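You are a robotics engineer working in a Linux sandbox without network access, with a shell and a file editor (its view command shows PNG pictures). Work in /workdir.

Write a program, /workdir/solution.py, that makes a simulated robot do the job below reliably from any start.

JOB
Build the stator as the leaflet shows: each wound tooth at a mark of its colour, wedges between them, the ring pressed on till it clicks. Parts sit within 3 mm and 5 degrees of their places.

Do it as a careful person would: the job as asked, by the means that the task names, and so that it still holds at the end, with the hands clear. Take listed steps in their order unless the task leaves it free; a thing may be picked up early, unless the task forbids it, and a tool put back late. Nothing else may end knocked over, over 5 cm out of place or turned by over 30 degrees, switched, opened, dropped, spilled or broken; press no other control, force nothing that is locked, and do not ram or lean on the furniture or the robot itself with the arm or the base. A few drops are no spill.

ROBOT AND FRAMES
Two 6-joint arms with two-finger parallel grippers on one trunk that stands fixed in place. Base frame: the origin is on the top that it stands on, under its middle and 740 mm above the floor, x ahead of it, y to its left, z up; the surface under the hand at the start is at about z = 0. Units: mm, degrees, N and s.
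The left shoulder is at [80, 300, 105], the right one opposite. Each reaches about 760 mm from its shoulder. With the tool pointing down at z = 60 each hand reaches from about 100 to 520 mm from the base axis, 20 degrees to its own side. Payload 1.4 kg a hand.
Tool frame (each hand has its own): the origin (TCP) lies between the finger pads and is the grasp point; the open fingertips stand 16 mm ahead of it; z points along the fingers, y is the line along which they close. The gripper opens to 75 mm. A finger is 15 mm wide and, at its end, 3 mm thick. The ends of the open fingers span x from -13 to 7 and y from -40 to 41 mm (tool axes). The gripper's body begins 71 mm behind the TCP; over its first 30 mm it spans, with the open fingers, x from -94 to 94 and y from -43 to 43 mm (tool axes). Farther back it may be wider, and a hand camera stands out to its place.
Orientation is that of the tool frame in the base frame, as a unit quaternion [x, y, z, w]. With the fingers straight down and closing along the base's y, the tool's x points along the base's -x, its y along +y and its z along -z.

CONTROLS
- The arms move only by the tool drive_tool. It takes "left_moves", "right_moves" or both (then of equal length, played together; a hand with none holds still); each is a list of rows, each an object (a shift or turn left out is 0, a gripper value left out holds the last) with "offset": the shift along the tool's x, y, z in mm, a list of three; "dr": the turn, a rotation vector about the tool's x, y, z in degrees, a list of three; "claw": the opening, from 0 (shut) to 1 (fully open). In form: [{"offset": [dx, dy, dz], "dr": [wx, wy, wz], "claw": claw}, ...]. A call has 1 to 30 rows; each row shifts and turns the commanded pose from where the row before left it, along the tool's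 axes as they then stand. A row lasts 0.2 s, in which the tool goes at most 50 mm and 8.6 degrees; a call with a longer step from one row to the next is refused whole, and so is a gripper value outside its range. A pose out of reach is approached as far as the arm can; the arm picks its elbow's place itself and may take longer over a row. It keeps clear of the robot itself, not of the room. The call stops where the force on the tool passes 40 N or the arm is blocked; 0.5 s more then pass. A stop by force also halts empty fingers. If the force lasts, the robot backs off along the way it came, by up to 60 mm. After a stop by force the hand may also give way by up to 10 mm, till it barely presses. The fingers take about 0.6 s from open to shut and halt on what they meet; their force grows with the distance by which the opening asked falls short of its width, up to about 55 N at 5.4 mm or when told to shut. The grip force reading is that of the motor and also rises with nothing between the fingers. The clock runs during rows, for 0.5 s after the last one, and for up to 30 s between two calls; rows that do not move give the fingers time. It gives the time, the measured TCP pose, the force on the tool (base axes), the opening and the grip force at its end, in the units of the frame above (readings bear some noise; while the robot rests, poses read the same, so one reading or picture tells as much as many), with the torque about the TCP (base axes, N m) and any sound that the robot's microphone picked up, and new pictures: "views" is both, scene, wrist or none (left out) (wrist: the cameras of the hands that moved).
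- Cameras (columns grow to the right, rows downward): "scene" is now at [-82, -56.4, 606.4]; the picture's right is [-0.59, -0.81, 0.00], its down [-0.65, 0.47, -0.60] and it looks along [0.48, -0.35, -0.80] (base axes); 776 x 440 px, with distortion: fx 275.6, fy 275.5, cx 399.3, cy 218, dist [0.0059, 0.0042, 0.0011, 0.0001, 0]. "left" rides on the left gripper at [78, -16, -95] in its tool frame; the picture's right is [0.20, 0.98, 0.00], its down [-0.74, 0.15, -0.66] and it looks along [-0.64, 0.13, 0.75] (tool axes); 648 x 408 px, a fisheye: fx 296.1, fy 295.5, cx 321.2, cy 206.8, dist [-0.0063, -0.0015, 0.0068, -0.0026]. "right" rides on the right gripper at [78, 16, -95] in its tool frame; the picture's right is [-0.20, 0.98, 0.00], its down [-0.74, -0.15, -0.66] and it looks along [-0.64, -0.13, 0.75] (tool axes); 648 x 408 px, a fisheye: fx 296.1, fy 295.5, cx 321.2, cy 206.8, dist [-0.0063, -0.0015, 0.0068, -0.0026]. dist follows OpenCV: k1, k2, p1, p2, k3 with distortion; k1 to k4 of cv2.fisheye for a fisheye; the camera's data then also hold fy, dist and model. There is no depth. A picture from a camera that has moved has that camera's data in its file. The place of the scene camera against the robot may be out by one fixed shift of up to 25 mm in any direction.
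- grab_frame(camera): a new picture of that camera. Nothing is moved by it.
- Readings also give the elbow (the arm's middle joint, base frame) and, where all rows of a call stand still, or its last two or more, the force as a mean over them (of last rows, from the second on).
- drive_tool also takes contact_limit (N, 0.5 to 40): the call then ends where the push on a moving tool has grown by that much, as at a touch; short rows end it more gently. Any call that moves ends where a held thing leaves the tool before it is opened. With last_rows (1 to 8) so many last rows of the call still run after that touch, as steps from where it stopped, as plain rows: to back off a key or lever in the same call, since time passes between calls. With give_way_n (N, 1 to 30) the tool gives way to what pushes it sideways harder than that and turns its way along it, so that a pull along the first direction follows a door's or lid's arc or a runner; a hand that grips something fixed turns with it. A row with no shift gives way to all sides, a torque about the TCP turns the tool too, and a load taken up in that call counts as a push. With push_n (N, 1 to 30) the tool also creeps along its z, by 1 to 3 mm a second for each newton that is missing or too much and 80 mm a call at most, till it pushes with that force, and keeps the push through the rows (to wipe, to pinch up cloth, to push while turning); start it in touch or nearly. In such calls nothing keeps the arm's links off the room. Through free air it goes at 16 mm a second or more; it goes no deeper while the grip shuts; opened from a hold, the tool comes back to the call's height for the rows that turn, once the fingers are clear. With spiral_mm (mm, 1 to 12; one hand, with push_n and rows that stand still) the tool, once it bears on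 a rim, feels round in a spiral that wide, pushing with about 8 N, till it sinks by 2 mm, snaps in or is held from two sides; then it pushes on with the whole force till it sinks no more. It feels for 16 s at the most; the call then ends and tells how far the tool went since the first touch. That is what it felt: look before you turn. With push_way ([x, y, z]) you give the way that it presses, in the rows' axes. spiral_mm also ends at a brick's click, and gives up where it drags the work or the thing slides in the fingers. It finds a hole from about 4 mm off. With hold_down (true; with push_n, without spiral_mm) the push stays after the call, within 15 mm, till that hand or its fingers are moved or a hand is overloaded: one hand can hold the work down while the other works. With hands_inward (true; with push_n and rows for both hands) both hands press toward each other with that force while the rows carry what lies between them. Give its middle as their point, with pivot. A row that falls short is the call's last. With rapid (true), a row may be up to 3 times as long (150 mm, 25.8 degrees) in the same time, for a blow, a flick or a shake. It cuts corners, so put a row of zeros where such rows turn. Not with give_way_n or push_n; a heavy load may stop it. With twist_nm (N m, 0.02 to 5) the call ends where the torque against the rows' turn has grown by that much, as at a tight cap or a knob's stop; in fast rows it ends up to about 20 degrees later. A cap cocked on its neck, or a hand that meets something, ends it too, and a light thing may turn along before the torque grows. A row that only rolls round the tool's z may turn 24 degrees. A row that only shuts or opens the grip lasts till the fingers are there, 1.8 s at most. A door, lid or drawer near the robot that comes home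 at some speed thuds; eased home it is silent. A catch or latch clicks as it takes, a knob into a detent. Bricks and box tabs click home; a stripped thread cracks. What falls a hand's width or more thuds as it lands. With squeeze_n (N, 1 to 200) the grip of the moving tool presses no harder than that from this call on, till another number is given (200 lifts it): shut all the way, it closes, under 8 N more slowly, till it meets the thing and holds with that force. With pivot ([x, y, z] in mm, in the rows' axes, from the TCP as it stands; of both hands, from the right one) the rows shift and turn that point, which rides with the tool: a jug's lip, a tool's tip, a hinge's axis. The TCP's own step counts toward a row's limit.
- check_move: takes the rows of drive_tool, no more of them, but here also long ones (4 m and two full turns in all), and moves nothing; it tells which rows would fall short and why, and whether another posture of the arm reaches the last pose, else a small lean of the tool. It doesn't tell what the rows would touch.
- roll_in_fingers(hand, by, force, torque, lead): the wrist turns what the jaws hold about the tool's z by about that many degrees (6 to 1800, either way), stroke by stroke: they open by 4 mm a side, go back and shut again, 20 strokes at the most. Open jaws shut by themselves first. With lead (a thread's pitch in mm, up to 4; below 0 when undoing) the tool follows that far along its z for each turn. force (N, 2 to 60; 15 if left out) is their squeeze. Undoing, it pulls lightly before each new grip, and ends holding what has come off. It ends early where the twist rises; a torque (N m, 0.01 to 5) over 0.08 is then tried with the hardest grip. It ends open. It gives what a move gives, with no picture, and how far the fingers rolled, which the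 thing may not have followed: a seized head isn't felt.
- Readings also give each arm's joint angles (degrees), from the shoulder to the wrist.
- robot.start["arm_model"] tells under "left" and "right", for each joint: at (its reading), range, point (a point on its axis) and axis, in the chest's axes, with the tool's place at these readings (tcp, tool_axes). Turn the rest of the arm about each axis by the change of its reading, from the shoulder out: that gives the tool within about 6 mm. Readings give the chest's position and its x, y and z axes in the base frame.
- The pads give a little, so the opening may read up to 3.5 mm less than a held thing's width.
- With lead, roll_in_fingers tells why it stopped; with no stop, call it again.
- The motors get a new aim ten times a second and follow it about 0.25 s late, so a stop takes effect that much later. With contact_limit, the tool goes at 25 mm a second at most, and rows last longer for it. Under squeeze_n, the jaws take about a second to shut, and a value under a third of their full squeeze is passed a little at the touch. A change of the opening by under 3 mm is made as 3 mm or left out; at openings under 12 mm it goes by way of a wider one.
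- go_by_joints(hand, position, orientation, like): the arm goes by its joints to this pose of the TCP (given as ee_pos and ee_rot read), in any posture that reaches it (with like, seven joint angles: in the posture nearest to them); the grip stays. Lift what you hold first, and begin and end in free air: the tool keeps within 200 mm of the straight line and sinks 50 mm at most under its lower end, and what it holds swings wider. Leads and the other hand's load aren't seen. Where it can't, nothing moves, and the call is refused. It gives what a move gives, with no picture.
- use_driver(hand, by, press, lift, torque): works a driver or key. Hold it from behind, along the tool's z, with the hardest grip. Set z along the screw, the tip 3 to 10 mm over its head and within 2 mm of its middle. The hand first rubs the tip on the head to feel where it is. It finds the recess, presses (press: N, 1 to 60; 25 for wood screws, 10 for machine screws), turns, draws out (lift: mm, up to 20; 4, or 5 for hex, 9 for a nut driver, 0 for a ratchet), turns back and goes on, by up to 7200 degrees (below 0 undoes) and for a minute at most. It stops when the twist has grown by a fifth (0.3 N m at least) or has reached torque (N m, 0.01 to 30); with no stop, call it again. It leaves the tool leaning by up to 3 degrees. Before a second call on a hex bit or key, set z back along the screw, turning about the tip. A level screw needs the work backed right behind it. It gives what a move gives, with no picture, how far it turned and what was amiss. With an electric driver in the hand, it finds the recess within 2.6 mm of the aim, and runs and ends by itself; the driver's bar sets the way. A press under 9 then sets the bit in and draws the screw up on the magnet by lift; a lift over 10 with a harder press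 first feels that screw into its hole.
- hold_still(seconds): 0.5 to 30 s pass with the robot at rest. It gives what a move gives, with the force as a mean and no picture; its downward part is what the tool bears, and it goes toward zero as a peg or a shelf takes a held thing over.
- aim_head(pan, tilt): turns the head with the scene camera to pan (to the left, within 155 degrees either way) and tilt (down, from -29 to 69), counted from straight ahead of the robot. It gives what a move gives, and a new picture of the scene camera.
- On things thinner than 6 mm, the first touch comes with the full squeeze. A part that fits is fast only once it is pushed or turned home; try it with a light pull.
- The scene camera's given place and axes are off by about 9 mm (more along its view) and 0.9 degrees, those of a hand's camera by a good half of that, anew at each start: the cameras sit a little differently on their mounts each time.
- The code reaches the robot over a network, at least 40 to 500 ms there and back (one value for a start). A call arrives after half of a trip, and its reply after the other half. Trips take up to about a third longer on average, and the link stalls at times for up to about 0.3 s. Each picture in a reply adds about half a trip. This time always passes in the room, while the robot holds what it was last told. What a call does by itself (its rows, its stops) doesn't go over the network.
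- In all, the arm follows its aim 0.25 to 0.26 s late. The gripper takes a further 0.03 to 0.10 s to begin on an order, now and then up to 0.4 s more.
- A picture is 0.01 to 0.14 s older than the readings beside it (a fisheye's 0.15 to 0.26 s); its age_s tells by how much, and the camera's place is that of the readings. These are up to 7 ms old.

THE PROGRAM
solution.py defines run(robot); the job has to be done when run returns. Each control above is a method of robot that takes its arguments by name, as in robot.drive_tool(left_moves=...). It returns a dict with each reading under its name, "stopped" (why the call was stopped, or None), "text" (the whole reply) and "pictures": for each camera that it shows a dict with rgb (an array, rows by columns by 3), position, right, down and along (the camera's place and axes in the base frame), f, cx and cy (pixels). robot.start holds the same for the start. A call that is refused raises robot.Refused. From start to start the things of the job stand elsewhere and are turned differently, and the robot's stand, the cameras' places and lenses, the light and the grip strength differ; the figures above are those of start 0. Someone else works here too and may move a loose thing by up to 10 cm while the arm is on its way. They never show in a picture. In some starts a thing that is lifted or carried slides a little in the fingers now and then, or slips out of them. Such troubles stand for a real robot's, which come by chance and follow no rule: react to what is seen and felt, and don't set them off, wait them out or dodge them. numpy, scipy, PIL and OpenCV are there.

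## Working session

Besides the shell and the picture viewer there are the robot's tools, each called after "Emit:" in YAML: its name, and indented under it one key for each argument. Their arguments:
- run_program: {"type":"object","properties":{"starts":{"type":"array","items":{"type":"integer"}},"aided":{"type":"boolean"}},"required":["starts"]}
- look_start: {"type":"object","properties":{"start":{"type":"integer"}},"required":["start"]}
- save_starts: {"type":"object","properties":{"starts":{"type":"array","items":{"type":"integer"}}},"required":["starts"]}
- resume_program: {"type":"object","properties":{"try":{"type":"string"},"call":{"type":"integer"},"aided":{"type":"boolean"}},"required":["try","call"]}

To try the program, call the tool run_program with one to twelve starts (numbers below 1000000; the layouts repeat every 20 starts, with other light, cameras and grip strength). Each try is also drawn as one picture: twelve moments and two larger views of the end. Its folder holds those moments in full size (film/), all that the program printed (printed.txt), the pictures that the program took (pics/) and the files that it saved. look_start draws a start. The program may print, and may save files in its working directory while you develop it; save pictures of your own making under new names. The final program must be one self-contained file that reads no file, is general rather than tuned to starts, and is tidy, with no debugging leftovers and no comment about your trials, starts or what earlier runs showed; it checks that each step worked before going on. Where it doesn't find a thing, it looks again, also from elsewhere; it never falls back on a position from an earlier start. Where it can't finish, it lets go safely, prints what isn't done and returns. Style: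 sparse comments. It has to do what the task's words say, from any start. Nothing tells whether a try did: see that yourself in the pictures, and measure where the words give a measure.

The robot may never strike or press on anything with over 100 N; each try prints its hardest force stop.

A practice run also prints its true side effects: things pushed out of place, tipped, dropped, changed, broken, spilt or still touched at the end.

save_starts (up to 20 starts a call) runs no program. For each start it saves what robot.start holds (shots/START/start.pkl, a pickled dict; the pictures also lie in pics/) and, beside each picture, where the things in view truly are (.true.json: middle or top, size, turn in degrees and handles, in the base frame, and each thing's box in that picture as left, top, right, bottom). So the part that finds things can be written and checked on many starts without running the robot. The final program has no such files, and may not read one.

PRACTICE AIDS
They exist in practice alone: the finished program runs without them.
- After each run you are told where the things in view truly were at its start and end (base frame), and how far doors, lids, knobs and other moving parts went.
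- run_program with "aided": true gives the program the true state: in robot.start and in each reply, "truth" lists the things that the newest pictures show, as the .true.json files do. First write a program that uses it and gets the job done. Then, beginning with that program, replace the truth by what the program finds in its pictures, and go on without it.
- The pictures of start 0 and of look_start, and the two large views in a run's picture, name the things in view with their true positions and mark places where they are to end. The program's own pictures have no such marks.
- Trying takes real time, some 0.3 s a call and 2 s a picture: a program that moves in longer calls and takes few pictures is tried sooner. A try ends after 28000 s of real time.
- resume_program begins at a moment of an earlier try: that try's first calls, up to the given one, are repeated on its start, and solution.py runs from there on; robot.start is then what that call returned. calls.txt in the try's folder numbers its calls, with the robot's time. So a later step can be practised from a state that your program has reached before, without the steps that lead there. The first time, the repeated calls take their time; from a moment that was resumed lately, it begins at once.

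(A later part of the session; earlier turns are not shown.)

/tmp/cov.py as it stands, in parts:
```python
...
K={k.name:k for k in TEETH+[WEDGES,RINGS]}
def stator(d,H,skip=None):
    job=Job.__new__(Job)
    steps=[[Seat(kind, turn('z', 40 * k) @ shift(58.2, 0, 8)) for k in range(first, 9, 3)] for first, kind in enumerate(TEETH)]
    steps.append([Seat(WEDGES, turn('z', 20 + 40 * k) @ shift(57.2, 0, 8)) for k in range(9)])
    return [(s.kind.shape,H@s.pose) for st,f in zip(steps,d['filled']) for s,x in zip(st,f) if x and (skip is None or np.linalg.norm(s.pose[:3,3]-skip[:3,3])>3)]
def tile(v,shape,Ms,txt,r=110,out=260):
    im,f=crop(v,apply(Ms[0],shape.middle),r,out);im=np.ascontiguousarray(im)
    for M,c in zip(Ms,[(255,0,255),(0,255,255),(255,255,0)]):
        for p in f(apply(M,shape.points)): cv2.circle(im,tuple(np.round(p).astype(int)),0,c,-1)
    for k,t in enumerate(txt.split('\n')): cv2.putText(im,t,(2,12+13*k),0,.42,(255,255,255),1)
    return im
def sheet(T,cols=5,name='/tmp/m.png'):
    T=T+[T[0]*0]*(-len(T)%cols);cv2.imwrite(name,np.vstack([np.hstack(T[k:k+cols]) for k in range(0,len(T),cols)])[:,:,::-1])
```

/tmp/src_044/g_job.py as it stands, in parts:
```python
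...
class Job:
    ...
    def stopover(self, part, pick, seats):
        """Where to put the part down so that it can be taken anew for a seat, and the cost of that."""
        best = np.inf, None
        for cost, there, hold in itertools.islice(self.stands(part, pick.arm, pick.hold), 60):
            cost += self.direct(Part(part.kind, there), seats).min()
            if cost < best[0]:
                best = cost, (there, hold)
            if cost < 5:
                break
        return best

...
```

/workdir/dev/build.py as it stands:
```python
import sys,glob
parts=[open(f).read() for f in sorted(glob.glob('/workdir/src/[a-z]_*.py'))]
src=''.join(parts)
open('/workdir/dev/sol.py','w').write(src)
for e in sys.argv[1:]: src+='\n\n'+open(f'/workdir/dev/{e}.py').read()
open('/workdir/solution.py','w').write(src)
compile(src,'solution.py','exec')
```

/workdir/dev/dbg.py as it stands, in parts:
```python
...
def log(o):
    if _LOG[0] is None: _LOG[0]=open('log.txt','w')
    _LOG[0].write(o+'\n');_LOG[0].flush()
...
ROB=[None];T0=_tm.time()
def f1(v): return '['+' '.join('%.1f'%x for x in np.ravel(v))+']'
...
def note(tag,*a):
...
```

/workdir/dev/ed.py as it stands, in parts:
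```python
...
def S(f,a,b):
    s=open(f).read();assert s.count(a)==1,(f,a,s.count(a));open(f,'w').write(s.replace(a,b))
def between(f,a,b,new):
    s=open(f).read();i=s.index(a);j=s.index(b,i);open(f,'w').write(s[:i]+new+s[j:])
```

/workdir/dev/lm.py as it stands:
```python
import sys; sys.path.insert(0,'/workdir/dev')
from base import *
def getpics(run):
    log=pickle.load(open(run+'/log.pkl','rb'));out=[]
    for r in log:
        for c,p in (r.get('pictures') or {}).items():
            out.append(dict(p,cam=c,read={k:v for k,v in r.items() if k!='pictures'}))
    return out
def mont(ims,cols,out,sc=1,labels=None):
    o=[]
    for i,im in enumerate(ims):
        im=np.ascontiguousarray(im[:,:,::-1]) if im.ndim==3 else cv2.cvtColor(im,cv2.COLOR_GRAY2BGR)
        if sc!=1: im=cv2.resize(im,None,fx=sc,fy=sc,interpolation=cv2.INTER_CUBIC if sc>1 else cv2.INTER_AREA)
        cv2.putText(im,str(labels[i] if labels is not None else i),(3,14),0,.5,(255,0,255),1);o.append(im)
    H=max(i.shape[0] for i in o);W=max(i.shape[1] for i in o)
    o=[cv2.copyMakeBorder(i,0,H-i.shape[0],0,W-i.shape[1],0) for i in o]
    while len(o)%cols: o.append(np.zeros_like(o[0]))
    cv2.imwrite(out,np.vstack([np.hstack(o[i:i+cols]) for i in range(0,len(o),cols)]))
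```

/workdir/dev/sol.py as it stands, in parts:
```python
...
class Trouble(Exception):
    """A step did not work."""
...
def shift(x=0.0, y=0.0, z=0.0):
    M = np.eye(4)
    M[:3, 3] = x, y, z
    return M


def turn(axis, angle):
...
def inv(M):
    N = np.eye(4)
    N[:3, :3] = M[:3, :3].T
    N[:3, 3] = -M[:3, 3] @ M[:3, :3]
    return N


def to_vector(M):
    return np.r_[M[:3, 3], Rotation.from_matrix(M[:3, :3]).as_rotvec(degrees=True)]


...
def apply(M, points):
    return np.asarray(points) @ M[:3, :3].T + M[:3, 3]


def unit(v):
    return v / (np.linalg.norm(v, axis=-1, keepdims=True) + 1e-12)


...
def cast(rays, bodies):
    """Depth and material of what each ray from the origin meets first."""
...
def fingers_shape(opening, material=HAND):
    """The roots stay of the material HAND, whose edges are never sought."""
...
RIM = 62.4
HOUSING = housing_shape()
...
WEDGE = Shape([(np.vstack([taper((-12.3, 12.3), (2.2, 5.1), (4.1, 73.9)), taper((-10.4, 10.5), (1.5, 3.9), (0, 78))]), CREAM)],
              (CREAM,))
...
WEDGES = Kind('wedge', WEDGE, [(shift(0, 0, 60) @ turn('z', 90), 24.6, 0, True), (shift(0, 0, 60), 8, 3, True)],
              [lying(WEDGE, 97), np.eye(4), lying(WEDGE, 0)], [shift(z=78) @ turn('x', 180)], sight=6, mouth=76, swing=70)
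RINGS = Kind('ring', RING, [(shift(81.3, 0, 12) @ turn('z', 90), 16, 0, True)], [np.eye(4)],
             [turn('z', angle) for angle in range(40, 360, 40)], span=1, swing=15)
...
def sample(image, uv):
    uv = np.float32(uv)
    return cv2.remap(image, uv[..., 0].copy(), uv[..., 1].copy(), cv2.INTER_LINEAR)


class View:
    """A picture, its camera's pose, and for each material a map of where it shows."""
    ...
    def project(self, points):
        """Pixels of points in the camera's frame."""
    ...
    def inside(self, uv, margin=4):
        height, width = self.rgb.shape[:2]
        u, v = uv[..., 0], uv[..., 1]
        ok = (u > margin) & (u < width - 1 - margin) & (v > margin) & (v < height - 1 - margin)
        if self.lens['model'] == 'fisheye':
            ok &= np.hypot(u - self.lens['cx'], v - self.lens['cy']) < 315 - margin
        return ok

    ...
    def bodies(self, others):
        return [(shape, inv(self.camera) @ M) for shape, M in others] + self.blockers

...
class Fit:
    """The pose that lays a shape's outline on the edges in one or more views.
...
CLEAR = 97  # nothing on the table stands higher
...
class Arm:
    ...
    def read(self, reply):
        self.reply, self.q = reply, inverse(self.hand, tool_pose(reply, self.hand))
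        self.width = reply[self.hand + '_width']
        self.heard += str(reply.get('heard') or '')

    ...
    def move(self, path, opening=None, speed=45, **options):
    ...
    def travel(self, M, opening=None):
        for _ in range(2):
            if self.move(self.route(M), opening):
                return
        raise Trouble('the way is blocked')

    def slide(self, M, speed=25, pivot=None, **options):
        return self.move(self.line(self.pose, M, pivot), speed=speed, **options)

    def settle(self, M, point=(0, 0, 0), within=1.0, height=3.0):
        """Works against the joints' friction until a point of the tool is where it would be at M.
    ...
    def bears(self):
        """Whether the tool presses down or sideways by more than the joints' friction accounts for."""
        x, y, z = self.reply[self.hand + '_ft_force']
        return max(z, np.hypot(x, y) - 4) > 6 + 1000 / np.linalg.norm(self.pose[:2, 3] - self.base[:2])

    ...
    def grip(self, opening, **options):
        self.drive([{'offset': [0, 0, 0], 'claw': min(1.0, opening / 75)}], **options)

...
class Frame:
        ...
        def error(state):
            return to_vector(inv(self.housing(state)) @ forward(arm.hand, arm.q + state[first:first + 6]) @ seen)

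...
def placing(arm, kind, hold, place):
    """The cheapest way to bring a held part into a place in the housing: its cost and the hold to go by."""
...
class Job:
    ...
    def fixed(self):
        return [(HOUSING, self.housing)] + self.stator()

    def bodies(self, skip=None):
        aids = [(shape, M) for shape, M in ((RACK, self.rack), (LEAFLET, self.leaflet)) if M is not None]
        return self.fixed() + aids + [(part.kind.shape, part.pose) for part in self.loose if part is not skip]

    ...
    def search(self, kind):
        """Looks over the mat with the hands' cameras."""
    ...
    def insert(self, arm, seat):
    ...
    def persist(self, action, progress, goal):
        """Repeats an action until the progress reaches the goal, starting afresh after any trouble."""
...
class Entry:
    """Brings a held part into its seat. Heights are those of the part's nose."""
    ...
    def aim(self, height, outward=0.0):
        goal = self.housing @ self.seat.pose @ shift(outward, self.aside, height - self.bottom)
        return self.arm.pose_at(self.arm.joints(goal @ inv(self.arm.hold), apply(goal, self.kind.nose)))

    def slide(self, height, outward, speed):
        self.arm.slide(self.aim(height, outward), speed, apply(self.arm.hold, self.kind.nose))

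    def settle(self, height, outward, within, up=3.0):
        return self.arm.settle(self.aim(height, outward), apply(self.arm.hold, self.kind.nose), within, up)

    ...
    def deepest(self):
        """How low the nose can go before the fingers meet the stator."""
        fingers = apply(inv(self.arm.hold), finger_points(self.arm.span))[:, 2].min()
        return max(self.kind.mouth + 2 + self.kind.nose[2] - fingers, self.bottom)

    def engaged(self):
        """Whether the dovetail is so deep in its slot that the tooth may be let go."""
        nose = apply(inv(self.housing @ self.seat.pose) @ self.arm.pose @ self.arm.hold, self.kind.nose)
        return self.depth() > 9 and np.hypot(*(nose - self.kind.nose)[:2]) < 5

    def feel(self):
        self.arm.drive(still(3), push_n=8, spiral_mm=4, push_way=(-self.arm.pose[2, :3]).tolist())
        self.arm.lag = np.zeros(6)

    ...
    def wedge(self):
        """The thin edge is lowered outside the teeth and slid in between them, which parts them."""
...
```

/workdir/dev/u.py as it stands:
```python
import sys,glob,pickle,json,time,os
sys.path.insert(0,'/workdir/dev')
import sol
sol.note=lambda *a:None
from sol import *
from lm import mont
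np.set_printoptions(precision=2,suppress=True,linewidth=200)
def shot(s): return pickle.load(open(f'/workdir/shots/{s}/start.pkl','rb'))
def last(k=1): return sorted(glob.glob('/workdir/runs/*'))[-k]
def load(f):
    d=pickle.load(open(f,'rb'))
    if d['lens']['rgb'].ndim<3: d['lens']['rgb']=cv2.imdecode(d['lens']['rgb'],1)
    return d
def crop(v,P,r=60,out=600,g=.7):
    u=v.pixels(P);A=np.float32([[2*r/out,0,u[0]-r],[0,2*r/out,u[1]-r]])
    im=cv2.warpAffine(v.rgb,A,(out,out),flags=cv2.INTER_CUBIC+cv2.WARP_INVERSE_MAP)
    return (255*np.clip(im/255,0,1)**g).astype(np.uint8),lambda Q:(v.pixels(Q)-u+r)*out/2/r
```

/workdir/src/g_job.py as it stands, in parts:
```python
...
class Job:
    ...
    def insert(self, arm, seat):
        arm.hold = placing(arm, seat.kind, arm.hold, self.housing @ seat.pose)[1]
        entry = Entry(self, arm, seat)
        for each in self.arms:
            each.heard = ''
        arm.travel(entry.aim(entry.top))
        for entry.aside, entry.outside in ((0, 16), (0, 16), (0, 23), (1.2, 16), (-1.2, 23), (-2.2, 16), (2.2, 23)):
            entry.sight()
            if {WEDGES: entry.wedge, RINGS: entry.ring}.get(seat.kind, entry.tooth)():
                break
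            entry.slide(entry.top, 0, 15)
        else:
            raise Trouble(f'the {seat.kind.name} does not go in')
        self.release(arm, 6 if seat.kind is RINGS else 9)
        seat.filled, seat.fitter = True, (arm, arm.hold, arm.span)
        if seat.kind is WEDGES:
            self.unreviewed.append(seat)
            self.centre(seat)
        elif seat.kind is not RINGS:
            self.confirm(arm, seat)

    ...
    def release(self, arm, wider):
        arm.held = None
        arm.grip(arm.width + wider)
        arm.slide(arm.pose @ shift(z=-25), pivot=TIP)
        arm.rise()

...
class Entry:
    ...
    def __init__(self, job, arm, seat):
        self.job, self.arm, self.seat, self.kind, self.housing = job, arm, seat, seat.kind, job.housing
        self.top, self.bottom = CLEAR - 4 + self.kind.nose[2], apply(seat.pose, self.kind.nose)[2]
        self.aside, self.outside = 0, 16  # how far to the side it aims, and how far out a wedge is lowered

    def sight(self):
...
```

```bash
cd /workdir; export OMP_NUM_THREADS=1; cp -r src /tmp/src_051; cat dev/ed.py; cd dev; python - <<'E'
from ed import *
S(E,'''def match(view, shape, guesses, radius, others=()):''','''def fan(point, spans):
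    """Rays through a square grid round a point in the camera's frame."""
    right = unit(np.cross([0, 1, 0], point))
    return unit(point + spans[None, :, None] * right + spans[:, None, None] * np.cross(unit(point), right))


def likeliest(view, shape, fit, rivals, others, bias):
    """The given fit, unless one from a rival pose explains the picture better by more than the bias."""
    to_camera, key = inv(view.camera), shape.keys[0]
    rays = fan(apply(to_camera @ fit.pose, shape.middle), np.linspace(-1.7, 1.7, 110) * shape.radius)
    uv, rays = view.project(rays), rays.reshape(-1, 3)
    behind, material = cast(rays, view.bodies(others))
    evidence = ((sample(view.maps[key], uv) - 0.4) * view.inside(uv, 0)).ravel() * (material != key)

    def cover(M):
        depth, label = cast(rays, [(shape, to_camera @ M)])
        return max(1, evidence[(label == key) & (depth < behind)].sum())

    fits = [Fit([(view, shape)], M, (3, 3, 4, 3, 3, 3), others, (6, 3, 2)) for M in sorted(rivals, key=cover)[-6:]]
    return max([fit, *fits], key=lambda each: cover(each.pose) * (0.3 + each.score) * (bias if each is fit else 1))


def match(view, shape, guesses, radius, others=()):''')
S(E,'''    distance, right = np.linalg.norm(centre), unit(np.cross([0, 1, 0], centre))
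''','''    distance = np.linalg.norm(centre)
''')
S(E,'''    grid = np.arange(-n - slack, n + slack + 1)[:, None] * step
    rays = unit(centre + (grid * right)[None] + (grid * np.cross(unit(centre), right))[:, None])
''','''    rays = fan(centre, np.arange(-n - slack, n + slack + 1) * step)
''')
E
cd ..; python dev/build.py dbg; cat > /tmp/t2.py <<'E'
import sys; sys.path.insert(0,'/tmp')
from cov import *
L=sorted(glob.glob('/workdir/runs/0[45]*/v*_held.pkl'));T=[]
for f in L:
    d=load(f)
    if d['kind']=='wedge' or '049_start14' in f: continue
    kind=K[d['kind']];sh=kind.shape
    mount=inv(d['tool'])@d['camera'];v=View(d['lens'],d['camera'],[(fingers_shape(d['width']),inv(mount))]);H=d['housing']
    others=[(HOUSING,H)]+stator(d,H);t=time.time()
    slides=[shift(x,0,z+10)@turn('y',a)@shift(z=-10) for x,z,a in itertools.product((0,-5,5),(0,-5,5,11),(0,-7,7,-14,14,-23,23,-34,34))]
    e=Fit([(v,sh)],d['tool']@d['hold'],(3,3,4,3,3,3),others)
    b=likeliest(v,sh,e,[d['tool']@s@d['hold'] for s in slides],others,1.15)
    name=f.split('/')[-2]+' '+f.split('/')[-1][:4];dv=to_vector(inv(d['held'])@b.pose)
    if np.abs(dv).max()>2.5:
        print(name,d['kind'],'e %.2f new %.2f'%(e.score,b.score),dv.round(0),'%.1fs'%(time.time()-t))
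        T.append(tile(v,sh,[d['held'],b.pose],name,r=110 if kind is not RINGS else 190))
sheet(T[-15:])
E
python /tmp/t2.py
```

```text
def sub(f,a,b,n=1):
    p='/workdir/src/'+f;s=open(p).read();assert s.count(a)>=1,(f,a[:70]);open(p,'w').write(s.replace(a,b) if n==0 else s.replace(a,b,n))
def dsub(a,b):
    p='/workdir/dev/dbg.py';s=open(p).read();assert a in s,a[:70];open(p,'w').write(s.replace(a,b))
g='g_job.py'
A,B,C,D,E,F,G=['/workdir/src/'+n+'.py' for n in('a_geom','b_shapes','c_vision','d_arm','e_find','f_plan','g_job')]
def S(f,a,b):
    s=open(f).read();assert s.count(a)==1,(f,a,s.count(a));open(f,'w').write(s.replace(a,b))
def between(f,a,b,new):
    s=open(f).read();i=s.index(a);j=s.index(b,i);open(f,'w').write(s[:i]+new+s[j:])
040_start64 v002 blue tooth e 0.26 new 0.54 [-11.  -3.  -0.  -1.   8.   1.] 0.5s
041_start93 v016 red tooth e 0.08 new 0.08 [ -7.  -1.  -8.  -4. -14.  -3.] 0.5s
041_start94 v019 red tooth e 0.48 new 0.49 [ 2.  6. -2.  6. -2.  4.] 0.5s
043_start105 v043 blue tooth e 0.51 new 0.51 [ 1. -4.  0. -4. -1. -0.] 0.5s
044_start122 v015 red tooth e 0.51 new 0.51 [ 1. -5. -1. -5. -1. -0.] 0.5s
044_start125 v017 red tooth e 0.51 new 0.51 [ 2.  3. -0.  4. -2.  0.] 0.4s
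044_start136 v014 red tooth e 0.38 new 0.56 [ 25.   2.   8.   1. -26.   2.] 0.5s
044_start138 v094 red tooth e 0.02 new 0.08 [ -0.  -4.  -3. -20.   5.  -2.] 0.5s
048_start138 v007 yellow tooth e 0.29 new 0.29 [ 3. -7.  0. -4. -3. -2.] 0.5s
050_start162 v057 blue tooth e 0.34 new 0.34 [-13. -10.   5. -10.  11.  -2.] 0.4s
051_start190 v017 red tooth e 0.46 new 0.30 [-7. -1. -2. -0.  6.  1.] 0.4s
051_start194 v046 blue tooth e 0.37 new 0.37 [ 13.  -0.   5.   0. -11.  -0.] 0.4s
```

View /tmp/m.png

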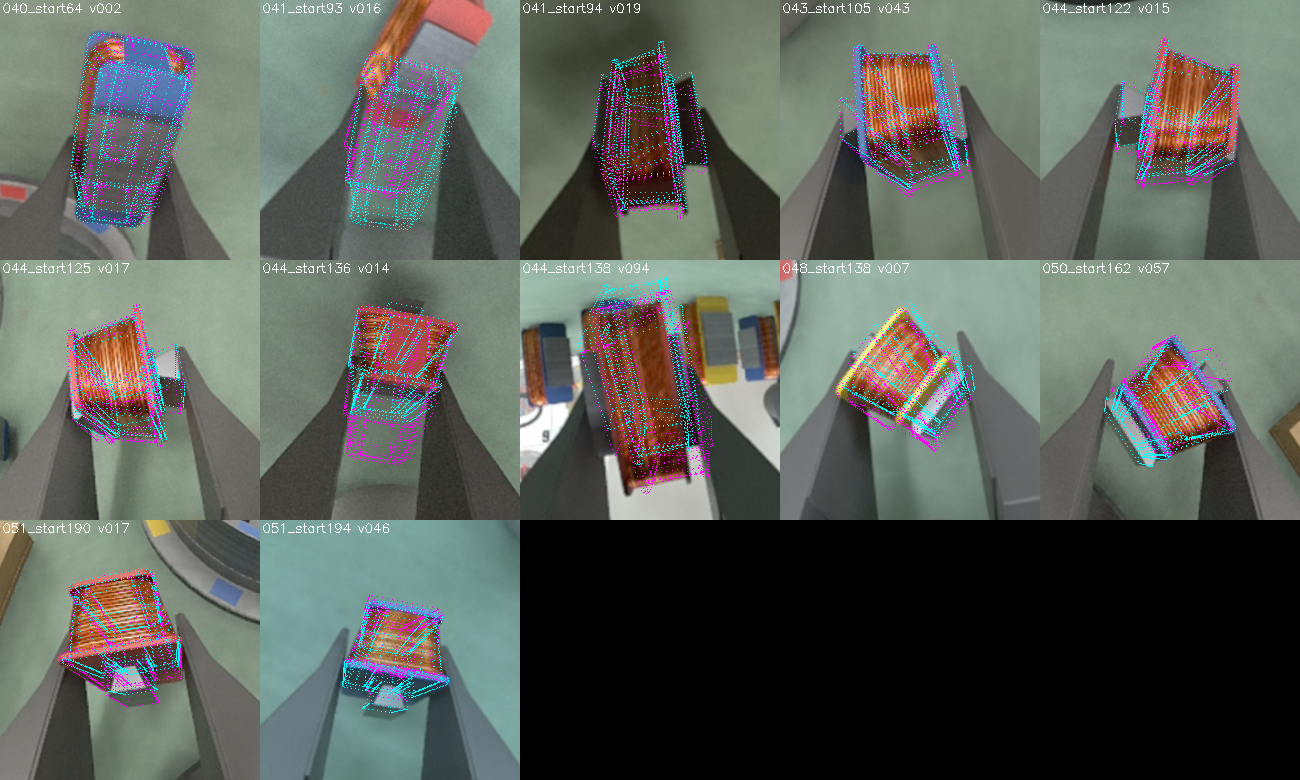

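```bash
cd /workdir; export OMP_NUM_THREADS=1; cat > /tmp/t6.py <<'E'
import sys; sys.path.insert(0,'/workdir/dev')
from u import *
import re
for run in sorted(glob.glob('/workdir/runs/04[1-39]_*')+glob.glob('/workdir/runs/05*')):
    if '049_start14' in run and run[-1] in '03': continue
    lines=open(run+'/log.txt',errors='ignore').read().split('\n');end=[l for l in lines if ' end ' in l]
    for i,l in enumerate(lines):
        if 'slipped out' in l and 'trouble' in l:
            s=int(re.search(r' s(\d+)',l).group(1));f=glob.glob(run+'/v%03d_trouble.pkl'%s)
            if not f: continue
            d=load(f[0]);H=d['housing'];name=re.search(r'the (.*) has',l).group(1)
            T=[t for t in d['truth'] or [] if name.split()[0] in t['name'] and 5<t['tilt']<175]
            g=[x for x in lines[:i] if ' grip ' in x][-1]
            print(run.split('/')[-1],name[:6],'calls since grip',int(l[1:].split()[0])-int(g[1:].split()[0]),'hand r %.0f'%np.linalg.norm((d['tool']-H)[:2,3]),[(round(np.linalg.norm(t['centre'][:2]-H[:2,3])),t['centre'][2],t['tilt']) for t in T],re.search(r'filled.*clicked \w+',end[-1]).group(0)[7:] if end else None)
E
python /tmp/t6.py
```

```text
041_start82 blue t calls since grip 2 hand r 243 [] [3, 3, 3, 9, 1] clicked False
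041_start93 red to calls since grip 2 hand r 224 [(275, 19.0, 90)] [3, 3, 3, 9, 1] clicked True
041_start93 red to calls since grip 5 hand r 219 [(208, 19.0, 90)] [3, 3, 3, 9, 1] clicked True
041_start93 ring calls since grip 2 hand r 296 [] [3, 3, 3, 9, 1] clicked True
043_start104 yellow calls since grip 2 hand r 325 [(227, 20.0, 90)] [3, 2, 0, 0, 0] clicked False
043_start105 blue t calls since grip 4 hand r 270 [(412, 17.0, 90)] [3, 3, 3, 9, 1] clicked TrueTraceback (most recent call last):
  File "/tmp/t6.py", line 14, in <module>
    print(run.split('/')[-1],name[:6],'calls since grip',int(l[1:].split()[0])-int(g[1:].split()[0]),'hand r %.0f'%np.linalg.norm((d['tool']-H)[:2,3]),[(round(np.linalg.norm(t['centre'][:2]-H[:2,3])),t['centre'][2],t['tilt']) for t in T],re.search(r'filled.*clicked \w+',end[-1]).group(0)[7:] if end else None)
                                                                                                                                                                                                                                              ^^^^^^^^^^^^^^^^^^^^^^^^^^^^^^^^^^^^^^^^^^^^^^^
AttributeError: 'NoneType' object has no attribute 'group'
```

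```bash
cd /workdir; export OMP_NUM_THREADS=1; sed -i "s/re.search(r'filled.\*clicked \\\\w+',end\[-1\]).group(0)\[7:\] if end else None/''/" /tmp/t6.py; python /tmp/t6.py 2>&1 | tail -32 | cut -c1-150
```

```text
041_start82 blue t calls since grip 2 hand r 243 [] 
041_start93 red to calls since grip 2 hand r 224 [(275, 19.0, 90)] 
041_start93 red to calls since grip 5 hand r 219 [(208, 19.0, 90)] 
041_start93 ring calls since grip 2 hand r 296 [] 
043_start104 yellow calls since grip 2 hand r 325 [(227, 20.0, 90)] 
043_start105 blue t calls since grip 4 hand r 270 [(412, 17.0, 90)] 
043_start118 blue t calls since grip 3 hand r 185 [(209, 21.0, 90)] 
049_start141 yellow calls since grip 2 hand r 268 [(340, 17.0, 90)] 
049_start141 yellow calls since grip 4 hand r 135 [(129, 17.0, 90)] 
049_start150 blue t calls since grip 2 hand r 243 [] 
049_start151 red to calls since grip 2 hand r 133 [] 
049_start151 blue t calls since grip 2 hand r 128 [] 
049_start151 blue t calls since grip 5 hand r 196 [] 
049_start151 ring calls since grip 2 hand r 179 [] 
050_start161 ring calls since grip 2 hand r 273 [] 
050_start162 red to calls since grip 2 hand r 149 [(174, 19.0, 90)] 
050_start162 yellow calls since grip 2 hand r 345 [(418, 19.0, 90)] 
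050_start162 blue t calls since grip 4 hand r 117 [(145, 19.0, 90)] 
050_start170 blue t calls since grip 2 hand r 242 [(169, 17.0, 90)] 
051_start189 yellow calls since grip 2 hand r 381 [(426, 17.0, 90)] 
051_start190 red to calls since grip 2 hand r 203 [(258, 19.0, 90)] 
051_start190 yellow calls since grip 2 hand r 384 [] 
051_start190 blue t calls since grip 2 hand r 243 [] 
051_start192 yellow calls since grip 2 hand r 362 [(378, 19.0, 90)] 
051_start192 yellow calls since grip 5 hand r 204 [(254, 19.0, 90)] 
051_start194 blue t calls since grip 2 hand r 196 [(214, 19.0, 90)] 
051_start203 blue t calls since grip 2 hand r 280 [] 
```

```bash
cd /workdir; cat > /tmp/t7.py <<'E'
import re,glob,numpy as np
A=[];n0=0;B=[]
for f in sorted(glob.glob('/workdir/runs/04[1-9]*/log.txt')+glob.glob('/workdir/runs/05*/log.txt')):
    if '049_start140' in f or '049_start143' in f: continue
    L=[l for l in open(f,errors='ignore') if ' settled ' not in l];kind=None
    for i,l in enumerate(L):
        m=re.match(r'#\d+ s\d+ \d+s plan (\w+)',l)
        if m: kind=m.group(1)
        if kind in('wedge','ring'): continue
        if 'since the first touch' in l or 'did not' in l or ('spiral' in l):
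            pre=[x for x in L[:i] if ' down ' in x][-1];post=[x for x in L[i:] if ' down ' in x][0];nx=[x for x in L[i:] if ' confirm ' in x or ' sight ' in x][:1]
            v=lambda s:[float(x) for x in re.findall(r'-?\d+\.\d',s.split('down')[1])]
            A.append((f.split('/')[-2],l.split()[0],v(pre),v(post),'conf' if nx and ' confirm ' in nx[0] else 'retry'))
print(len(A),sum(a[4]=='conf' for a in A))
C=np.array([a[3][:4] for a in A if a[4]=='conf']);print('accepted nose x',np.percentile(C[:,2],[0,50,100]),'y',np.percentile(C[:,3],[0,50,100]))
for a in A:
    if a[4]=='retry': print(a[0],a[1],'pre d%.0f n%.0f,%.0f F%.0f'%(a[2][0],a[2][2],a[2][3],a[2][9]),'post d%.0f/%.0f n%.1f,%.1f'%tuple(a[3][:4]))
E
python /tmp/t7.py | head -60
```

```text
81 19
accepted nose x [-5.9 -0.5  1.6] y [-1.4  0.2 10.7]
041_start81 #101 pre d3 n-1,1 F11 post d3/20 n-0.6,0.5
041_start89 #351 pre d4 n-3,-1 F10 post d4/18 n-3.8,-0.5
041_start93 #81 pre d3 n0,0 F10 post d3/18 n-1.4,0.6
041_start93 #240 pre d3 n-1,5 F11 post d3/24 n0.9,5.1
041_start94 #79 pre d6 n0,-2 F4 post d6/19 n0.6,-2.2
041_start94 #88 pre d6 n-0,-0 F4 post d6/19 n-1.3,-1.9
041_start94 #97 pre d3 n2,-2 F6 post d3/19 n2.0,-3.6
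041_start94 #149 pre d6 n-0,-0 F2 post d6/18 n-0.3,-0.9
041_start94 #162 pre d6 n0,0 F0 post d6/18 n0.2,-0.2
041_start94 #176 pre d5 n-0,-0 F-1 post d6/17 n1.5,-0.9
041_start94 #209 pre d6 n-0,-1 F1 post d6/22 n1.6,-0.7
041_start94 #223 pre d6 n1,-1 F3 post d6/23 n0.8,-1.5
041_start94 #232 pre d6 n1,-1 F1 post d6/22 n1.2,-1.2
042_start88 #131 pre d3 n-2,1 F12 post d3/21 n-0.9,1.0
042_start88 #232 pre d-9 n4,-1 F24 post d29/20 n-23.1,-1.9
042_start94 #120 pre d4 n-1,5 F6 post d4/20 n-0.2,5.2
042_start94 #233 pre d3 n2,3 F1 post d4/19 n2.7,3.2
042_start97 #206 pre d3 n0,-2 F8 post d3/21 n0.9,-1.1
042_start97 #221 pre d4 n-2,-0 F7 post d4/21 n-0.5,0.5
042_start97 #255 pre d3 n-1,-3 F4 post d5/18 n-1.9,-4.4
042_start98 #176 pre d3 n-4,-1 F6 post d4/17 n-4.7,-1.6
043_start105 #273 pre d2 n-1,1 F5 post d3/17 n1.2,0.4
043_start105 #290 pre d2 n0,-1 F5 post d4/17 n1.3,-0.5
043_start117 #132 pre d-10 n4,0 F17 post d41/17 n-31.9,-8.2
043_start117 #245 pre d4 n-2,-1 F11 post d4/18 n-3.3,-0.2
043_start117 #256 pre d4 n-2,-2 F9 post d4/18 n-2.4,-0.5
044_start124 #194 pre d2 n1,-0 F8 post d2/20 n-0.2,-0.1
044_start124 #204 pre d3 n-2,-3 F4 post d4/21 n-0.7,-3.9
044_start125 #145 pre d3 n1,-1 F6 post d4/23 n1.8,-1.7
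044_start136 #360 pre d5 n-1,-1 F-1 post d6/19 n-1.6,-4.5
044_start136 #380 pre d-9 n0,-2 F9 post d-9/19 n-0.5,-2.5
044_start136 #396 pre d-10 n2,-3 F12 post d31/17 n-32.6,9.7
044_start138 #64 pre d4 n-2,1 F4 post d5/8 n-2.2,0.8
044_start138 #75 pre d4 n-0,1 F5 post d4/8 n-0.8,-0.4
044_start138 #85 pre d4 n-2,0 F2 post d6/8 n-2.5,1.8
044_start138 #98 pre d4 n-0,-0 F4 post d5/9 n0.2,1.4
044_start138 #107 pre d5 n-0,1 F3 post d5/8 n-0.5,1.9
044_start138 #121 pre d4 n-1,-1 F6 post d5/8 n-1.0,-1.1
044_start138 #157 pre d2 n2,-4 F8 post d2/18 n1.6,-4.0
048_start138 #134 pre d2 n-0,-0 F6 post d3/20 n2.0,0.5
048_start138 #148 pre d3 n0,4 F9 post d4/20 n-0.1,4.5
049_start151 #222 pre d3 n0,-1 F6 post d4/18 n1.1,-0.1
049_start158 #57 pre d3 n1,2 F8 post d3/18 n0.3,2.4
050_start143 #60 pre d3 n-2,-2 F15 post d4/19 n-1.5,-2.1
050_start162 #221 pre d2 n1,-1 F14 post d2/17 n0.7,-0.9
050_start162 #327 pre d2 n1,-1 F9 post d2/17 n1.4,0.1
050_start178 #155 pre d1 n-0,2 F5 post d2/18 n0.4,1.8
051_start165 #209 pre d3 n-1,-2 F10 post d4/20 n-1.4,-1.6
051_start186 #231 pre d3 n-0,-0 F3 post d11/18 n-2.3,5.0
051_start186 #241 pre d3 n-2,1 F4 post d10/18 n-3.2,6.3
051_start186 #254 pre d2 n-2,3 F3 post d19/17 n-2.6,6.0
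051_start186 #264 pre d3 n-2,3 F3 post d17/17 n-2.8,6.0
051_start186 #285 pre d2 n-2,-1 F4 post d3/17 n0.9,-0.5
051_start186 #304 pre d-9 n2,0 F14 post d-10/17 n1.6,0.2
051_start186 #322 pre d3 n-2,4 F2 post d9/17 n-3.7,8.6
051_start186 #361 pre d-10 n4,2 F16 post d41/13 n-22.7,0.4
051_start190 #277 pre d3 n-0,-2 F8 post d3/19 n0.6,-2.5
051_start192 #342 pre d2 n0,-2 F12 post d1/21 n0.2,-3.2
```

```bash
cd /workdir/dev; python - <<'E'
from ed import *
# carrying height
S(B,'''    swing: how far the fingers may lean along their pads and still seat it
    """

    def __init__(self, name, shape, grips, rests, twins=(), span=360, sight=0, nose=(0, 0, 0), mouth=RIM, swing=35):
        self.name, self.shape, self.grips, self.rests, self.twins = name, shape, grips, rests, [np.eye(4), *twins]
        self.span, self.sight, self.nose, self.mouth, self.swing = span, sight, np.array(nose, float), mouth, swing
        self.crown = np.array([3, 0, shape.corners[:, 2].max()])
''','''    swing: how far the fingers may lean along their pads and still seat it
    droop: how much lower than reckoned it may hang; crisp: the least score of a sound fit in the fingers
    """

    def __init__(self, name, shape, grips, rests, twins=(), span=360, sight=0, nose=(0, 0, 0), mouth=RIM, swing=35,
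                 droop=4, crisp=0.55):
        self.name, self.shape, self.grips, self.rests, self.twins = name, shape, grips, rests, [np.eye(4), *twins]
        self.span, self.sight, self.nose, self.mouth, self.swing = span, sight, np.array(nose, float), mouth, swing
        self.droop, self.crisp, self.crown = droop, crisp, np.array([3, 0, shape.corners[:, 2].max()])
''')
S(B,'''[shift(z=78) @ turn('x', 180)], sight=6, mouth=76, swing=70)''','''[shift(z=78) @ turn('x', 180)],
              sight=6, mouth=76, swing=70, droop=8, crisp=0.93)''')
S(B,'span=1, swing=15)','span=1, swing=15, droop=28, crisp=0.4)')
S(D,'''    def pose_at(self, q):''','''    @property
    def clear(self):
        """The height at which the hand and its load travel."""
        return CLEAR + (self.held.kind.droop if self.held else 0)

    def pose_at(self, q):''')
S(D,'''shift(z=CLEAR - low[2]) @ M, apply(inv(M), low)) if low[2] < CLEAR - 8 else []''','''shift(z=self.clear - low[2]) @ M, apply(inv(M), low)) if low[2] < self.clear - 8 else []''')
S(D,'for low in lows) > CLEAR - 10:','for low in lows) > self.clear - 10:')
S(D,'shift(z=max(0, CLEAR - low[2])) @ M, low)','shift(z=max(0, self.clear - low[2])) @ M, low)')
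between(G,'''        sights, others = [(view, arm.held.kind.shape)], self.fixed()''','''        note('held', view''','''        kind, others = arm.held.kind, self.fixed()
        fit = Fit([(view, kind.shape)], arm.pose @ arm.hold, (3, 3, 4, 3, 3, 3), others)
        if fit.score < kind.crisp:
            holds = [arm.hold] + [arm.hold @ turn('z', 180)] * (kind is WEDGES)
            fit = likeliest(view, kind.shape, fit, [arm.pose @ slip @ hold for hold in holds for slip in SLIPS], others, 1.15)
''')
S(G,'''PATIENCE = 16  # tries without progress
''','''PATIENCE = 16  # tries without progress
SLIPS = [shift(x, 0, z + 10) @ turn('y', angle) @ shift(z=-10)  # how a part may have moved between the pads
         for x, z, angle in itertools.product((0, -5, 5), (0, -5, 5, 11), (0, -7, 7, -14, 14, -23, 23, -34, 34))]
ASTRAY = [shift(x, 0, z + 10) @ turn('y', angle) @ shift(z=-10)  # how a part may stand off its place
          for x, z, angle in itertools.product((0, -8, 8), range(0, 57, 7), (0, -8, 8, -18, 18, -30))]
''')
between(G,'''        fits = [Fit([(view, seat.kind.shape)], place @ shift(z=up)''','''    def examine_closely''','''        shape, home = seat.kind.shape, place @ seat.pose
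        spread = (4, 1.5, 0.3, 0.3, 0.3, 3) if seat.kind is WEDGES else (1.5, 1.5, 5, 1.5, 1.5, 3)
        seated = Fit([(view, shape)], home, spread, others, (5, 3, 2))
        fit = likeliest(view, shape, seated, [home @ error for error in ASTRAY], others, 1.4 if seat.kind is WEDGES else 1.15)
        note('confirm', view, housing, [seated, fit], fit, seat, self)
        if fit.score < 0.3:
            return place, None, False
        return place, inv(home) @ fit.pose, fit is seated and np.linalg.inv(fit.information)[0, 0] < 0.3

''')
S(G,'''            outward = apply(error, WEDGE.middle)[0]
''','''            outward = (apply(error, WEDGES.crown) - WEDGES.crown)[0]
''')
S(G,'''np.linalg.norm(apply(error, WEDGE.middle) - WEDGE.middle) > 1.8''','''np.linalg.norm(apply(error, WEDGES.crown) - WEDGES.crown) > 1.8''')
S(G,'CLEAR - 4 + self.kind.nose[2]','arm.clear - 4 + self.kind.nose[2]')
S(G,'''        self.housing = self.job.sight(self.arm)
''','''        self.housing = self.job.sight(self.arm)
        if placing(self.arm, self.kind, self.arm.hold, self.housing @ self.seat.pose)[1] is None:
            raise Trouble(f'the {self.kind.name} lies wrongly in the fingers')
''')
between(G,'''    def depth(self):''','''    def deepest(self):''','''    def nose(self):
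        """How far the nose is out from its place, how far aside, and how deep in the mouth."""
        x, y, z = apply(inv(self.housing @ self.seat.pose) @ self.arm.pose @ self.arm.hold, self.kind.nose) - self.kind.nose
        note('down', self)
        return x, y, self.kind.mouth - self.bottom - z

    def depth(self):
        return self.nose()[2]

''')
between(G,'''        nose = apply(inv(self.housing @ self.seat.pose) @ self.arm.pose @ self.arm.hold, self.kind.nose)
        return self.depth()''','''    def feel(self)''','''        outward, aside, depth = self.nose()
        return depth > 9 and abs(outward) < 5 and abs(aside) < 9

''')
S(G,'self.settle(self.top - 6, -1.5, 1.5, 5)','self.settle(100, -1.5, 1.5, 5)')
S(G,'''        if not self.engaged():
            self.feel()''','''        if not self.engaged() and self.depth() > 0:
            self.feel()''')
S(G,'self.settle(self.top - 5, 0, 1.0)','self.slide(90, 0, 15)\n        self.settle(88, 0, 1.0)')
between(G,'''        if not self.settle(66.5, self.outside, 3, 1.5) and''','''    def recentre''','''        if not self.settle(66.5, self.outside, 3, 1.5):
            return False
        for height, speed in ((66.5, 6), (54, 6), (36, 10), (0, 10)):
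            self.slide(max(height, self.deepest()), 0, speed)
            outward, aside, depth = self.nose()
            if self.arm.bears() or np.hypot(outward, aside) > 7:
                return depth > 30
        return depth > 15

''')
E
cat x_few.py; cat res.py; cat build.py; ls ../runs/051_start186/state_* | sed 's/.*_//' | sort -n | tr '\n' ' '
```

```text
def build(self):
    step=next(s for s in self.steps if empty(s))
    self.persist(self.advance, lambda: len(step) - len(empty(step)), len(step))
Job.build=build
PATIENCE=7
def run(robot):
    ROB[0]=Tap(robot);job=restore(ROB[0],open('/workdir/dev/RES').read().strip())
    job.prepare=lambda:None
    global Job
    Job=lambda robot:job
    try: _run(ROB[0])
    except Exception: log(_tb.format_exc());print('crash')
import sys,glob
parts=[open(f).read() for f in sorted(glob.glob('/workdir/src/[a-z]_*.py'))]
src=''.join(parts)
open('/workdir/dev/sol.py','w').write(src)
for e in sys.argv[1:]: src+='\n\n'+open(f'/workdir/dev/{e}.py').read()
open('/workdir/solution.py','w').write(src)
compile(src,'solution.py','exec')
30.pkl 52.pkl 80.pkl 99.pkl 119.pkl 142.pkl 166.pkl 186.pkl 210.pkl 334.pkl 376.pkl 402.pkl 425.pkl 439.pkl 467.pkl 478.pkl 526.pkl 528.pkl 538.pkl 540.pkl 569.pkl 571.pkl 586.pkl 588.pkl 612.pkl 627.pkl 649.pkl 651.pkl 665.pkl 667.pkl 690.pkl 705.pkl 721.pkl 755.pkl 757.pkl 769.pkl 771.pkl 773.pkl 775.pkl 777.pkl 779.pkl 781.pkl 783.pkl 785.pkl 787.pkl 789.pkl 
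```

```bash
cd /workdir/dev; python - <<'E'
from ed import *
S(G,'''        return place, inv(home) @ fit.pose, fit is seated and np.linalg.inv(fit.information)[0, 0] < 0.3
''','''        error, sharp = inv(home) @ fit.pose, fit is seated and np.linalg.inv(fit.information)[0, 0] < 0.3
        return place, error, sharp or seat.kind is not WEDGES or error[2, 3] > 8
''')
E
cat > x_cap.py <<'E'
_ins=Job.insert
_cnt=[0]
def insert(self,arm,seat):
    arm.hold = placing(arm, seat.kind, arm.hold, self.housing @ seat.pose)[1]
    entry=Entry(self,arm,seat);entry.deepest=lambda:54
    arm.travel(entry.aim(entry.top))
    for entry.aside in (0,-2,2,-4,4):
        for entry.outside in (16,22,27):
            entry.sight();n=ROB[0].n;ok=entry.wedge()
            log('CAP aside %d out %d %s calls %d %s F %s'%(entry.aside,entry.outside,ok,ROB[0].n-n,f1(entry.nose()),f1(arm.reply[arm.hand+'_ft_force'])))
            entry.slide(entry.top,0,15)
    _ins(self,arm,seat);_cnt[0]+=1
Job.insert=insert
def build(self): self.persist(self.advance,lambda:_cnt[0],3)
Job.build=build
PATIENCE=3
E
cd ..; echo /workdir/runs/051_start186/state_478.pkl > dev/RES; python dev/build.py dbg x_cap res
```

```text
(no output)
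```

Emit:
resume_program:
  try: "051_start186"
  call: 478
  aided: true

```text
start 186: the program ran to its end; ended at 1475 s after 641 calls; force stops 1, the hardest at 40 N; side effects: none; picture: runs/052_start186/film.png
truly, at the start (base frame, mm): red wound tooth middle [460.0, 77.0, 34.0], turned 168.0 degrees; yellow wound tooth middle [248.0, 325.0, 34.0], turned -16.0 degrees; blue wound tooth middle [432.0, 192.0, 34.0], turned -5.0 degrees; red wound tooth middle [232.0, 241.0, 34.0], turned -46.0 degrees; yellow wound tooth middle [349.0, 305.0, 34.0], turned 17.0 degrees; blue wound tooth middle [437.0, 267.0, 34.0], turned -26.0 degrees; red wound tooth middle [251.0, 84.0, 34.0], turned -28.0 degrees; yellow wound tooth middle [306.0, 240.0, 34.0], turned -153.0 degrees; blue wound tooth middle [393.0, 98.0, 34.0], turned -35.0 degrees; cream spacer wedge middle [151.0, -180.0, 45.0], turned -78.0 degrees; cream spacer wedge middle [162.0, -231.0, 45.0], turned -78.0 degrees; cream spacer wedge middle [173.0, -282.0, 45.0], turned -78.0 degrees; cream spacer wedge middle [191.0, -172.0, 45.0], turned -78.0 degrees; cream spacer wedge middle [201.0, -223.0, 45.0], turned -78.0 degrees; cream spacer wedge middle [212.0, -274.0, 45.0], turned -78.0 degrees; cream spacer wedge middle [230.0, -164.0, 45.0], turned -78.0 degrees
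truly, at the end (base frame, mm): red wound tooth middle [296.0, -61.0, 42.0], turned 178.0 degrees; yellow wound tooth middle [346.0, -2.0, 42.0], turned 104.0 degrees; blue wound tooth middle [411.0, -40.0, 42.0], turned 20.0 degrees; red wound tooth middle [384.0, -9.0, 42.0], turned 60.0 degrees; yellow wound tooth middle [410.0, -79.0, 42.0], turned -23.0 degrees; blue wound tooth middle [345.0, -117.0, 42.0], turned -100.0 degrees; red wound tooth middle [385.0, -111.0, 42.0], turned -60.0 degrees; yellow wound tooth middle [311.0, -98.0, 42.0], turned -140.0 degrees; blue wound tooth middle [309.0, -22.0, 42.0], turned 140.0 degrees; cream spacer wedge middle [150.0, -181.0, 45.0], turned -78.0 degrees; cream spacer wedge middle [326.0, -11.0, 47.0], turned 120.0 degrees; cream spacer wedge middle [301.0, -41.0, 47.0], turned 160.0 degrees; cream spacer wedge middle [366.0, -117.0, 47.0], turned -80.0 degrees; cream spacer wedge middle [200.0, -223.0, 45.0], turned -78.0 degrees; cream spacer wedge middle [211.0, -274.0, 45.0], turned -78.0 degrees; cream spacer wedge middle [327.0, -108.0, 47.0], turned -120.0 degrees
```

```bash
cd /workdir; grep -aE "CAP|plan|trouble|confirm|stopped|Trace|Error" runs/052_start186/log.txt | cut -c1-150
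```

```text
#3 s0 472s plan wedge [177.6 -278.3] right w8 cost 3.0 roll 75 tilt 0 -> seat 100
#6 s1 476s plan wedge [173.5 -278.2] right w8 cost 3.0 roll 74 tilt 0 -> seat 100
CAP aside 0 out 16 True calls 8 [0.5 -1.1 22.4] F [-0.3 -0.9 -0.7]
CAP aside 0 out 22 True calls 9 [-0.4 0.4 21.9] F [-2.8 -2.3 -2.1]
CAP aside 0 out 27 True calls 9 [-0.7 -0.8 22.6] F [0.2 -0.2 0.4]
CAP aside -2 out 16 True calls 10 [0.6 -1.1 21.6] F [0.6 0.2 -0.7]
CAP aside -2 out 22 True calls 11 [1.9 -1.2 21.2] F [-2.5 -3.8 -2.6]
CAP aside -2 out 27 True calls 11 [2.4 -1.6 22.1] F [-3.2 -3.5 -1.8]
CAP aside 2 out 16 True calls 8 [-2.5 1.0 22.3] F [0.8 0.9 0.3]
CAP aside 2 out 22 True calls 10 [-2.8 0.7 24.3] F [0.6 1.8 1.4]
CAP aside 2 out 27 False calls 8 [20.7 8.0 9.5] F [-6.4 -0.9 -3.1]
CAP aside -4 out 16 False calls 10 [15.2 -3.5 0.6] F [1.8 0.4 12.6]
CAP aside -4 out 22 True calls 15 [0.6 -1.9 21.2] F [-3.8 -4.1 -1.7]
CAP aside -4 out 27 False calls 8 [19.4 -1.2 7.6] F [-5.2 -1.9 -0.9]
CAP aside 4 out 16 False calls 5 [17.2 5.1 0.4] F [-1.4 -2.3 10.5]
CAP aside 4 out 22 True calls 8 [-1.0 2.5 22.6] F [-0.7 0.3 -0.8]
CAP aside 4 out 27 False calls 8 [20.6 8.0 8.9] F [-3.3 1.5 -2.0]
#195 s34 675s confirm 0.96 82 82 at [-0.6 0.4 0.0 -0.1 -0.0 -0.9] TRUE r 0.5 z 47.0 dyaw 0 tilt 0
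#197 s35 678s confirm 0.92 100 100 at [-0.2 0.2 -0.0 -0.0 -0.0 0.6] TRUE r 0.5 z 47.0 dyaw 0 tilt 0
#201 s35 680s plan wedge [161.8 -226.7] right w8 cost 5.7 roll 58 tilt 5 -> seat 60
#204 s36 682s plan wedge [160.3 -227.3] right w8 cost 3.0 roll 55 tilt 0 -> seat 60
CAP aside 0 out 16 True calls 11 [-2.0 0.6 23.7] F [-2.3 -2.2 -1.3]
CAP aside 0 out 22 True calls 11 [1.6 0.3 22.4] F [-1.1 -1.0 -0.2]
CAP aside 0 out 27 True calls 9 [0.9 0.3 22.6] F [3.5 2.8 0.6]
CAP aside -2 out 16 True calls 10 [0.2 -0.1 24.6] F [1.5 1.1 0.9]
CAP aside -2 out 22 True calls 15 [0.6 -0.8 23.5] F [1.7 0.4 0.0]
CAP aside -2 out 27 True calls 10 [0.6 -1.4 22.4] F [2.0 0.9 1.0]
CAP aside 2 out 16 True calls 9 [-0.9 0.5 20.9] F [0.9 0.1 -0.6]
CAP aside 2 out 22 True calls 10 [1.3 1.6 23.2] F [-2.1 -2.0 -2.3]
CAP aside 2 out 27 True calls 12 [0.1 1.3 21.7] F [0.7 1.4 1.2]
CAP aside -4 out 16 False calls 5 [17.1 -4.3 -0.5] F [2.2 1.7 9.0]
CAP aside -4 out 22 False calls 10 [19.8 -4.8 8.4] F [-2.7 2.8 -0.2]
CAP aside -4 out 27 False calls 5 [18.5 -3.8 8.6] F [0.5 5.3 1.3]
CAP aside 4 out 16 True calls 10 [-0.0 2.3 22.0] F [-0.6 0.9 -0.3]
CAP aside 4 out 22 True calls 11 [-1.2 2.0 22.3] F [-2.3 -0.3 -1.2]
CAP aside 4 out 27 True calls 8 [0.5 1.8 23.6] F [3.2 2.6 0.2]
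#401 s69 899s confirm 0.95 69 69 at [-2.8 -0.2 0.0 0.0 -0.0 0.5] TRUE r -2.3 z 47.0 dyaw 1 tilt 0
#403 s70 902s confirm 0.92 80 80 at [-2.8 -0.4 0.0 0.0 -0.0 1.5] TRUE r -2.3 z 47.0 dyaw 1 tilt 0
#417 s71 913s confirm 0.96 87 87 at [-0.5 1.1 0.0 -0.0 -0.0 -2.0] TRUE r -0.4 z 47.0 dyaw -1 tilt 0
#419 s72 917s confirm 0.92 100 100 at [-0.7 0.8 -0.0 -0.0 -0.0 0.5] TRUE r -0.4 z 47.0 dyaw -1 tilt 0
#420 s72 917s plan wedge [250.1 -260.0] right w25 cost 0.0 roll 3 tilt 0 -> seat -20
#423 s73 920s plan wedge [253.2 -263.1] right w25 cost 0.0 roll 3 tilt 1 -> seat -20
CAP aside 0 out 16 True calls 9 [0.9 1.2 21.6] F [2.7 2.1 1.5]
CAP aside 0 out 22 True calls 17 [-0.2 -0.9 25.5] F [-1.7 -0.6 0.5]
CAP aside 0 out 27 True calls 16 [0.8 1.3 25.3] F [4.2 3.7 1.4]
CAP aside -2 out 16 True calls 12 [-0.0 -2.7 21.5] F [0.8 0.9 0.1]
CAP aside -2 out 22 True calls 15 [-0.3 -1.2 23.7] F [-0.2 2.6 0.8]
CAP aside -2 out 27 True calls 11 [-0.2 -2.1 16.0] F [3.5 3.3 2.0]
CAP aside 2 out 16 True calls 10 [-0.9 2.5 22.9] F [-2.5 -2.1 -2.5]
CAP aside 2 out 22 True calls 15 [1.6 1.7 23.7] F [2.7 3.3 1.6]
CAP aside 2 out 27 True calls 9 [1.5 3.8 21.4] F [0.3 -0.6 -0.2]
CAP aside -4 out 16 False calls 5 [17.1 -4.1 -0.5] F [0.9 2.7 12.9]
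CAP aside -4 out 22 True calls 7 [-0.5 -2.8 24.0] F [-2.1 -0.1 -2.1]
CAP aside -4 out 27 False calls 7 [22.2 -3.3 8.2] F [2.2 0.2 -1.5]
CAP aside 4 out 16 False calls 6 [15.0 3.4 -0.2] F [1.8 1.8 12.0]
CAP aside 4 out 22 True calls 14 [-2.6 2.3 25.3] F [-3.1 -2.8 -1.3]
CAP aside 4 out 27 True calls 9 [0.1 3.9 25.3] F [3.0 1.0 0.8]
#639 s106 1155s confirm 0.81 98 98 at [1.1 -0.8 -0.0 0.0 0.0 0.5]
```

```bash
cd /workdir/dev; python - <<'E'
from ed import *
S(F,'best = np.inf, None','best = np.inf, hold')
S(G,'self.housing @ self.seat.pose)[1] is None:','self.housing @ self.seat.pose)[0] == np.inf:')
S(G,'''for entry.aside, entry.outside in ((0, 16), (0, 16), (0, 23), (1.2, 16), (-1.2, 23), (-2.2, 16), (2.2, 23)):''','''for entry.aside in (0, 0, 0, 1.2, -1.2, -2.4, 2.4):''')
S(G,'entry.slide(entry.top, 0, 15)','entry.slide(entry.top, entry.nose()[0], 15)')
S(G,'''        self.aside, self.outside = 0, 16  # how far to the side it aims, and how far out a wedge is lowered
''','''        self.aside = 0  # how far to the side it aims
''')
s=open(G).read().replace('self.outside','22');open(G,'w').write(s)
S(G,'''        arm.held = None
        arm.grip(arm.width + wider)''','''        arm.held = None
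        if arm.bears():
            arm.move([arm.q])
        arm.grip(arm.width + wider)''')
E
cd ..; grep -n "22" src/g_job.py | head; python dev/build.py dbg; cat dev/lg.sh
```

```text
587:                      for side in (0, 22, -22, 40, -40) for lean in (0, -20) for yaw in (90, -90)]
706:        self.slide(84, 22, 15)
707:        self.settle(83, 22, 1.5)
709:        self.settle(83, 22, 1.2, 4)
710:        self.slide(66.5, 22, 8)
711:        if not self.settle(66.5, 22, 3, 1.5):
#!/bin/bash
# brief digest of the logs of a run number
for d in /workdir/runs/$1_start*; do echo "== $(basename $d) searches $(grep -ac 's search' $d/log.txt) regrips $(( $(grep -ac 's regrip' $d/log.txt) / 2 )) relays $(grep -aA1 -E 's (grip|plan)' $d/log.txt | grep -aE 's (grip|plan)' | grep -aB1 ' grip ' | grep -ac table) $(grep -a 'press ' $d/log.txt | tail -1 | cut -d' ' -f4,5)"; grep -aE "trouble|end filled|Error|File|pushed|   #" $d/log.txt | grep -av "heard: snap" | sed -E 's/^(#[0-9]+ s[0-9]+) [0-9]+s/\1/' | cut -c1-${2:-190} | head -${3:-12}; done
```

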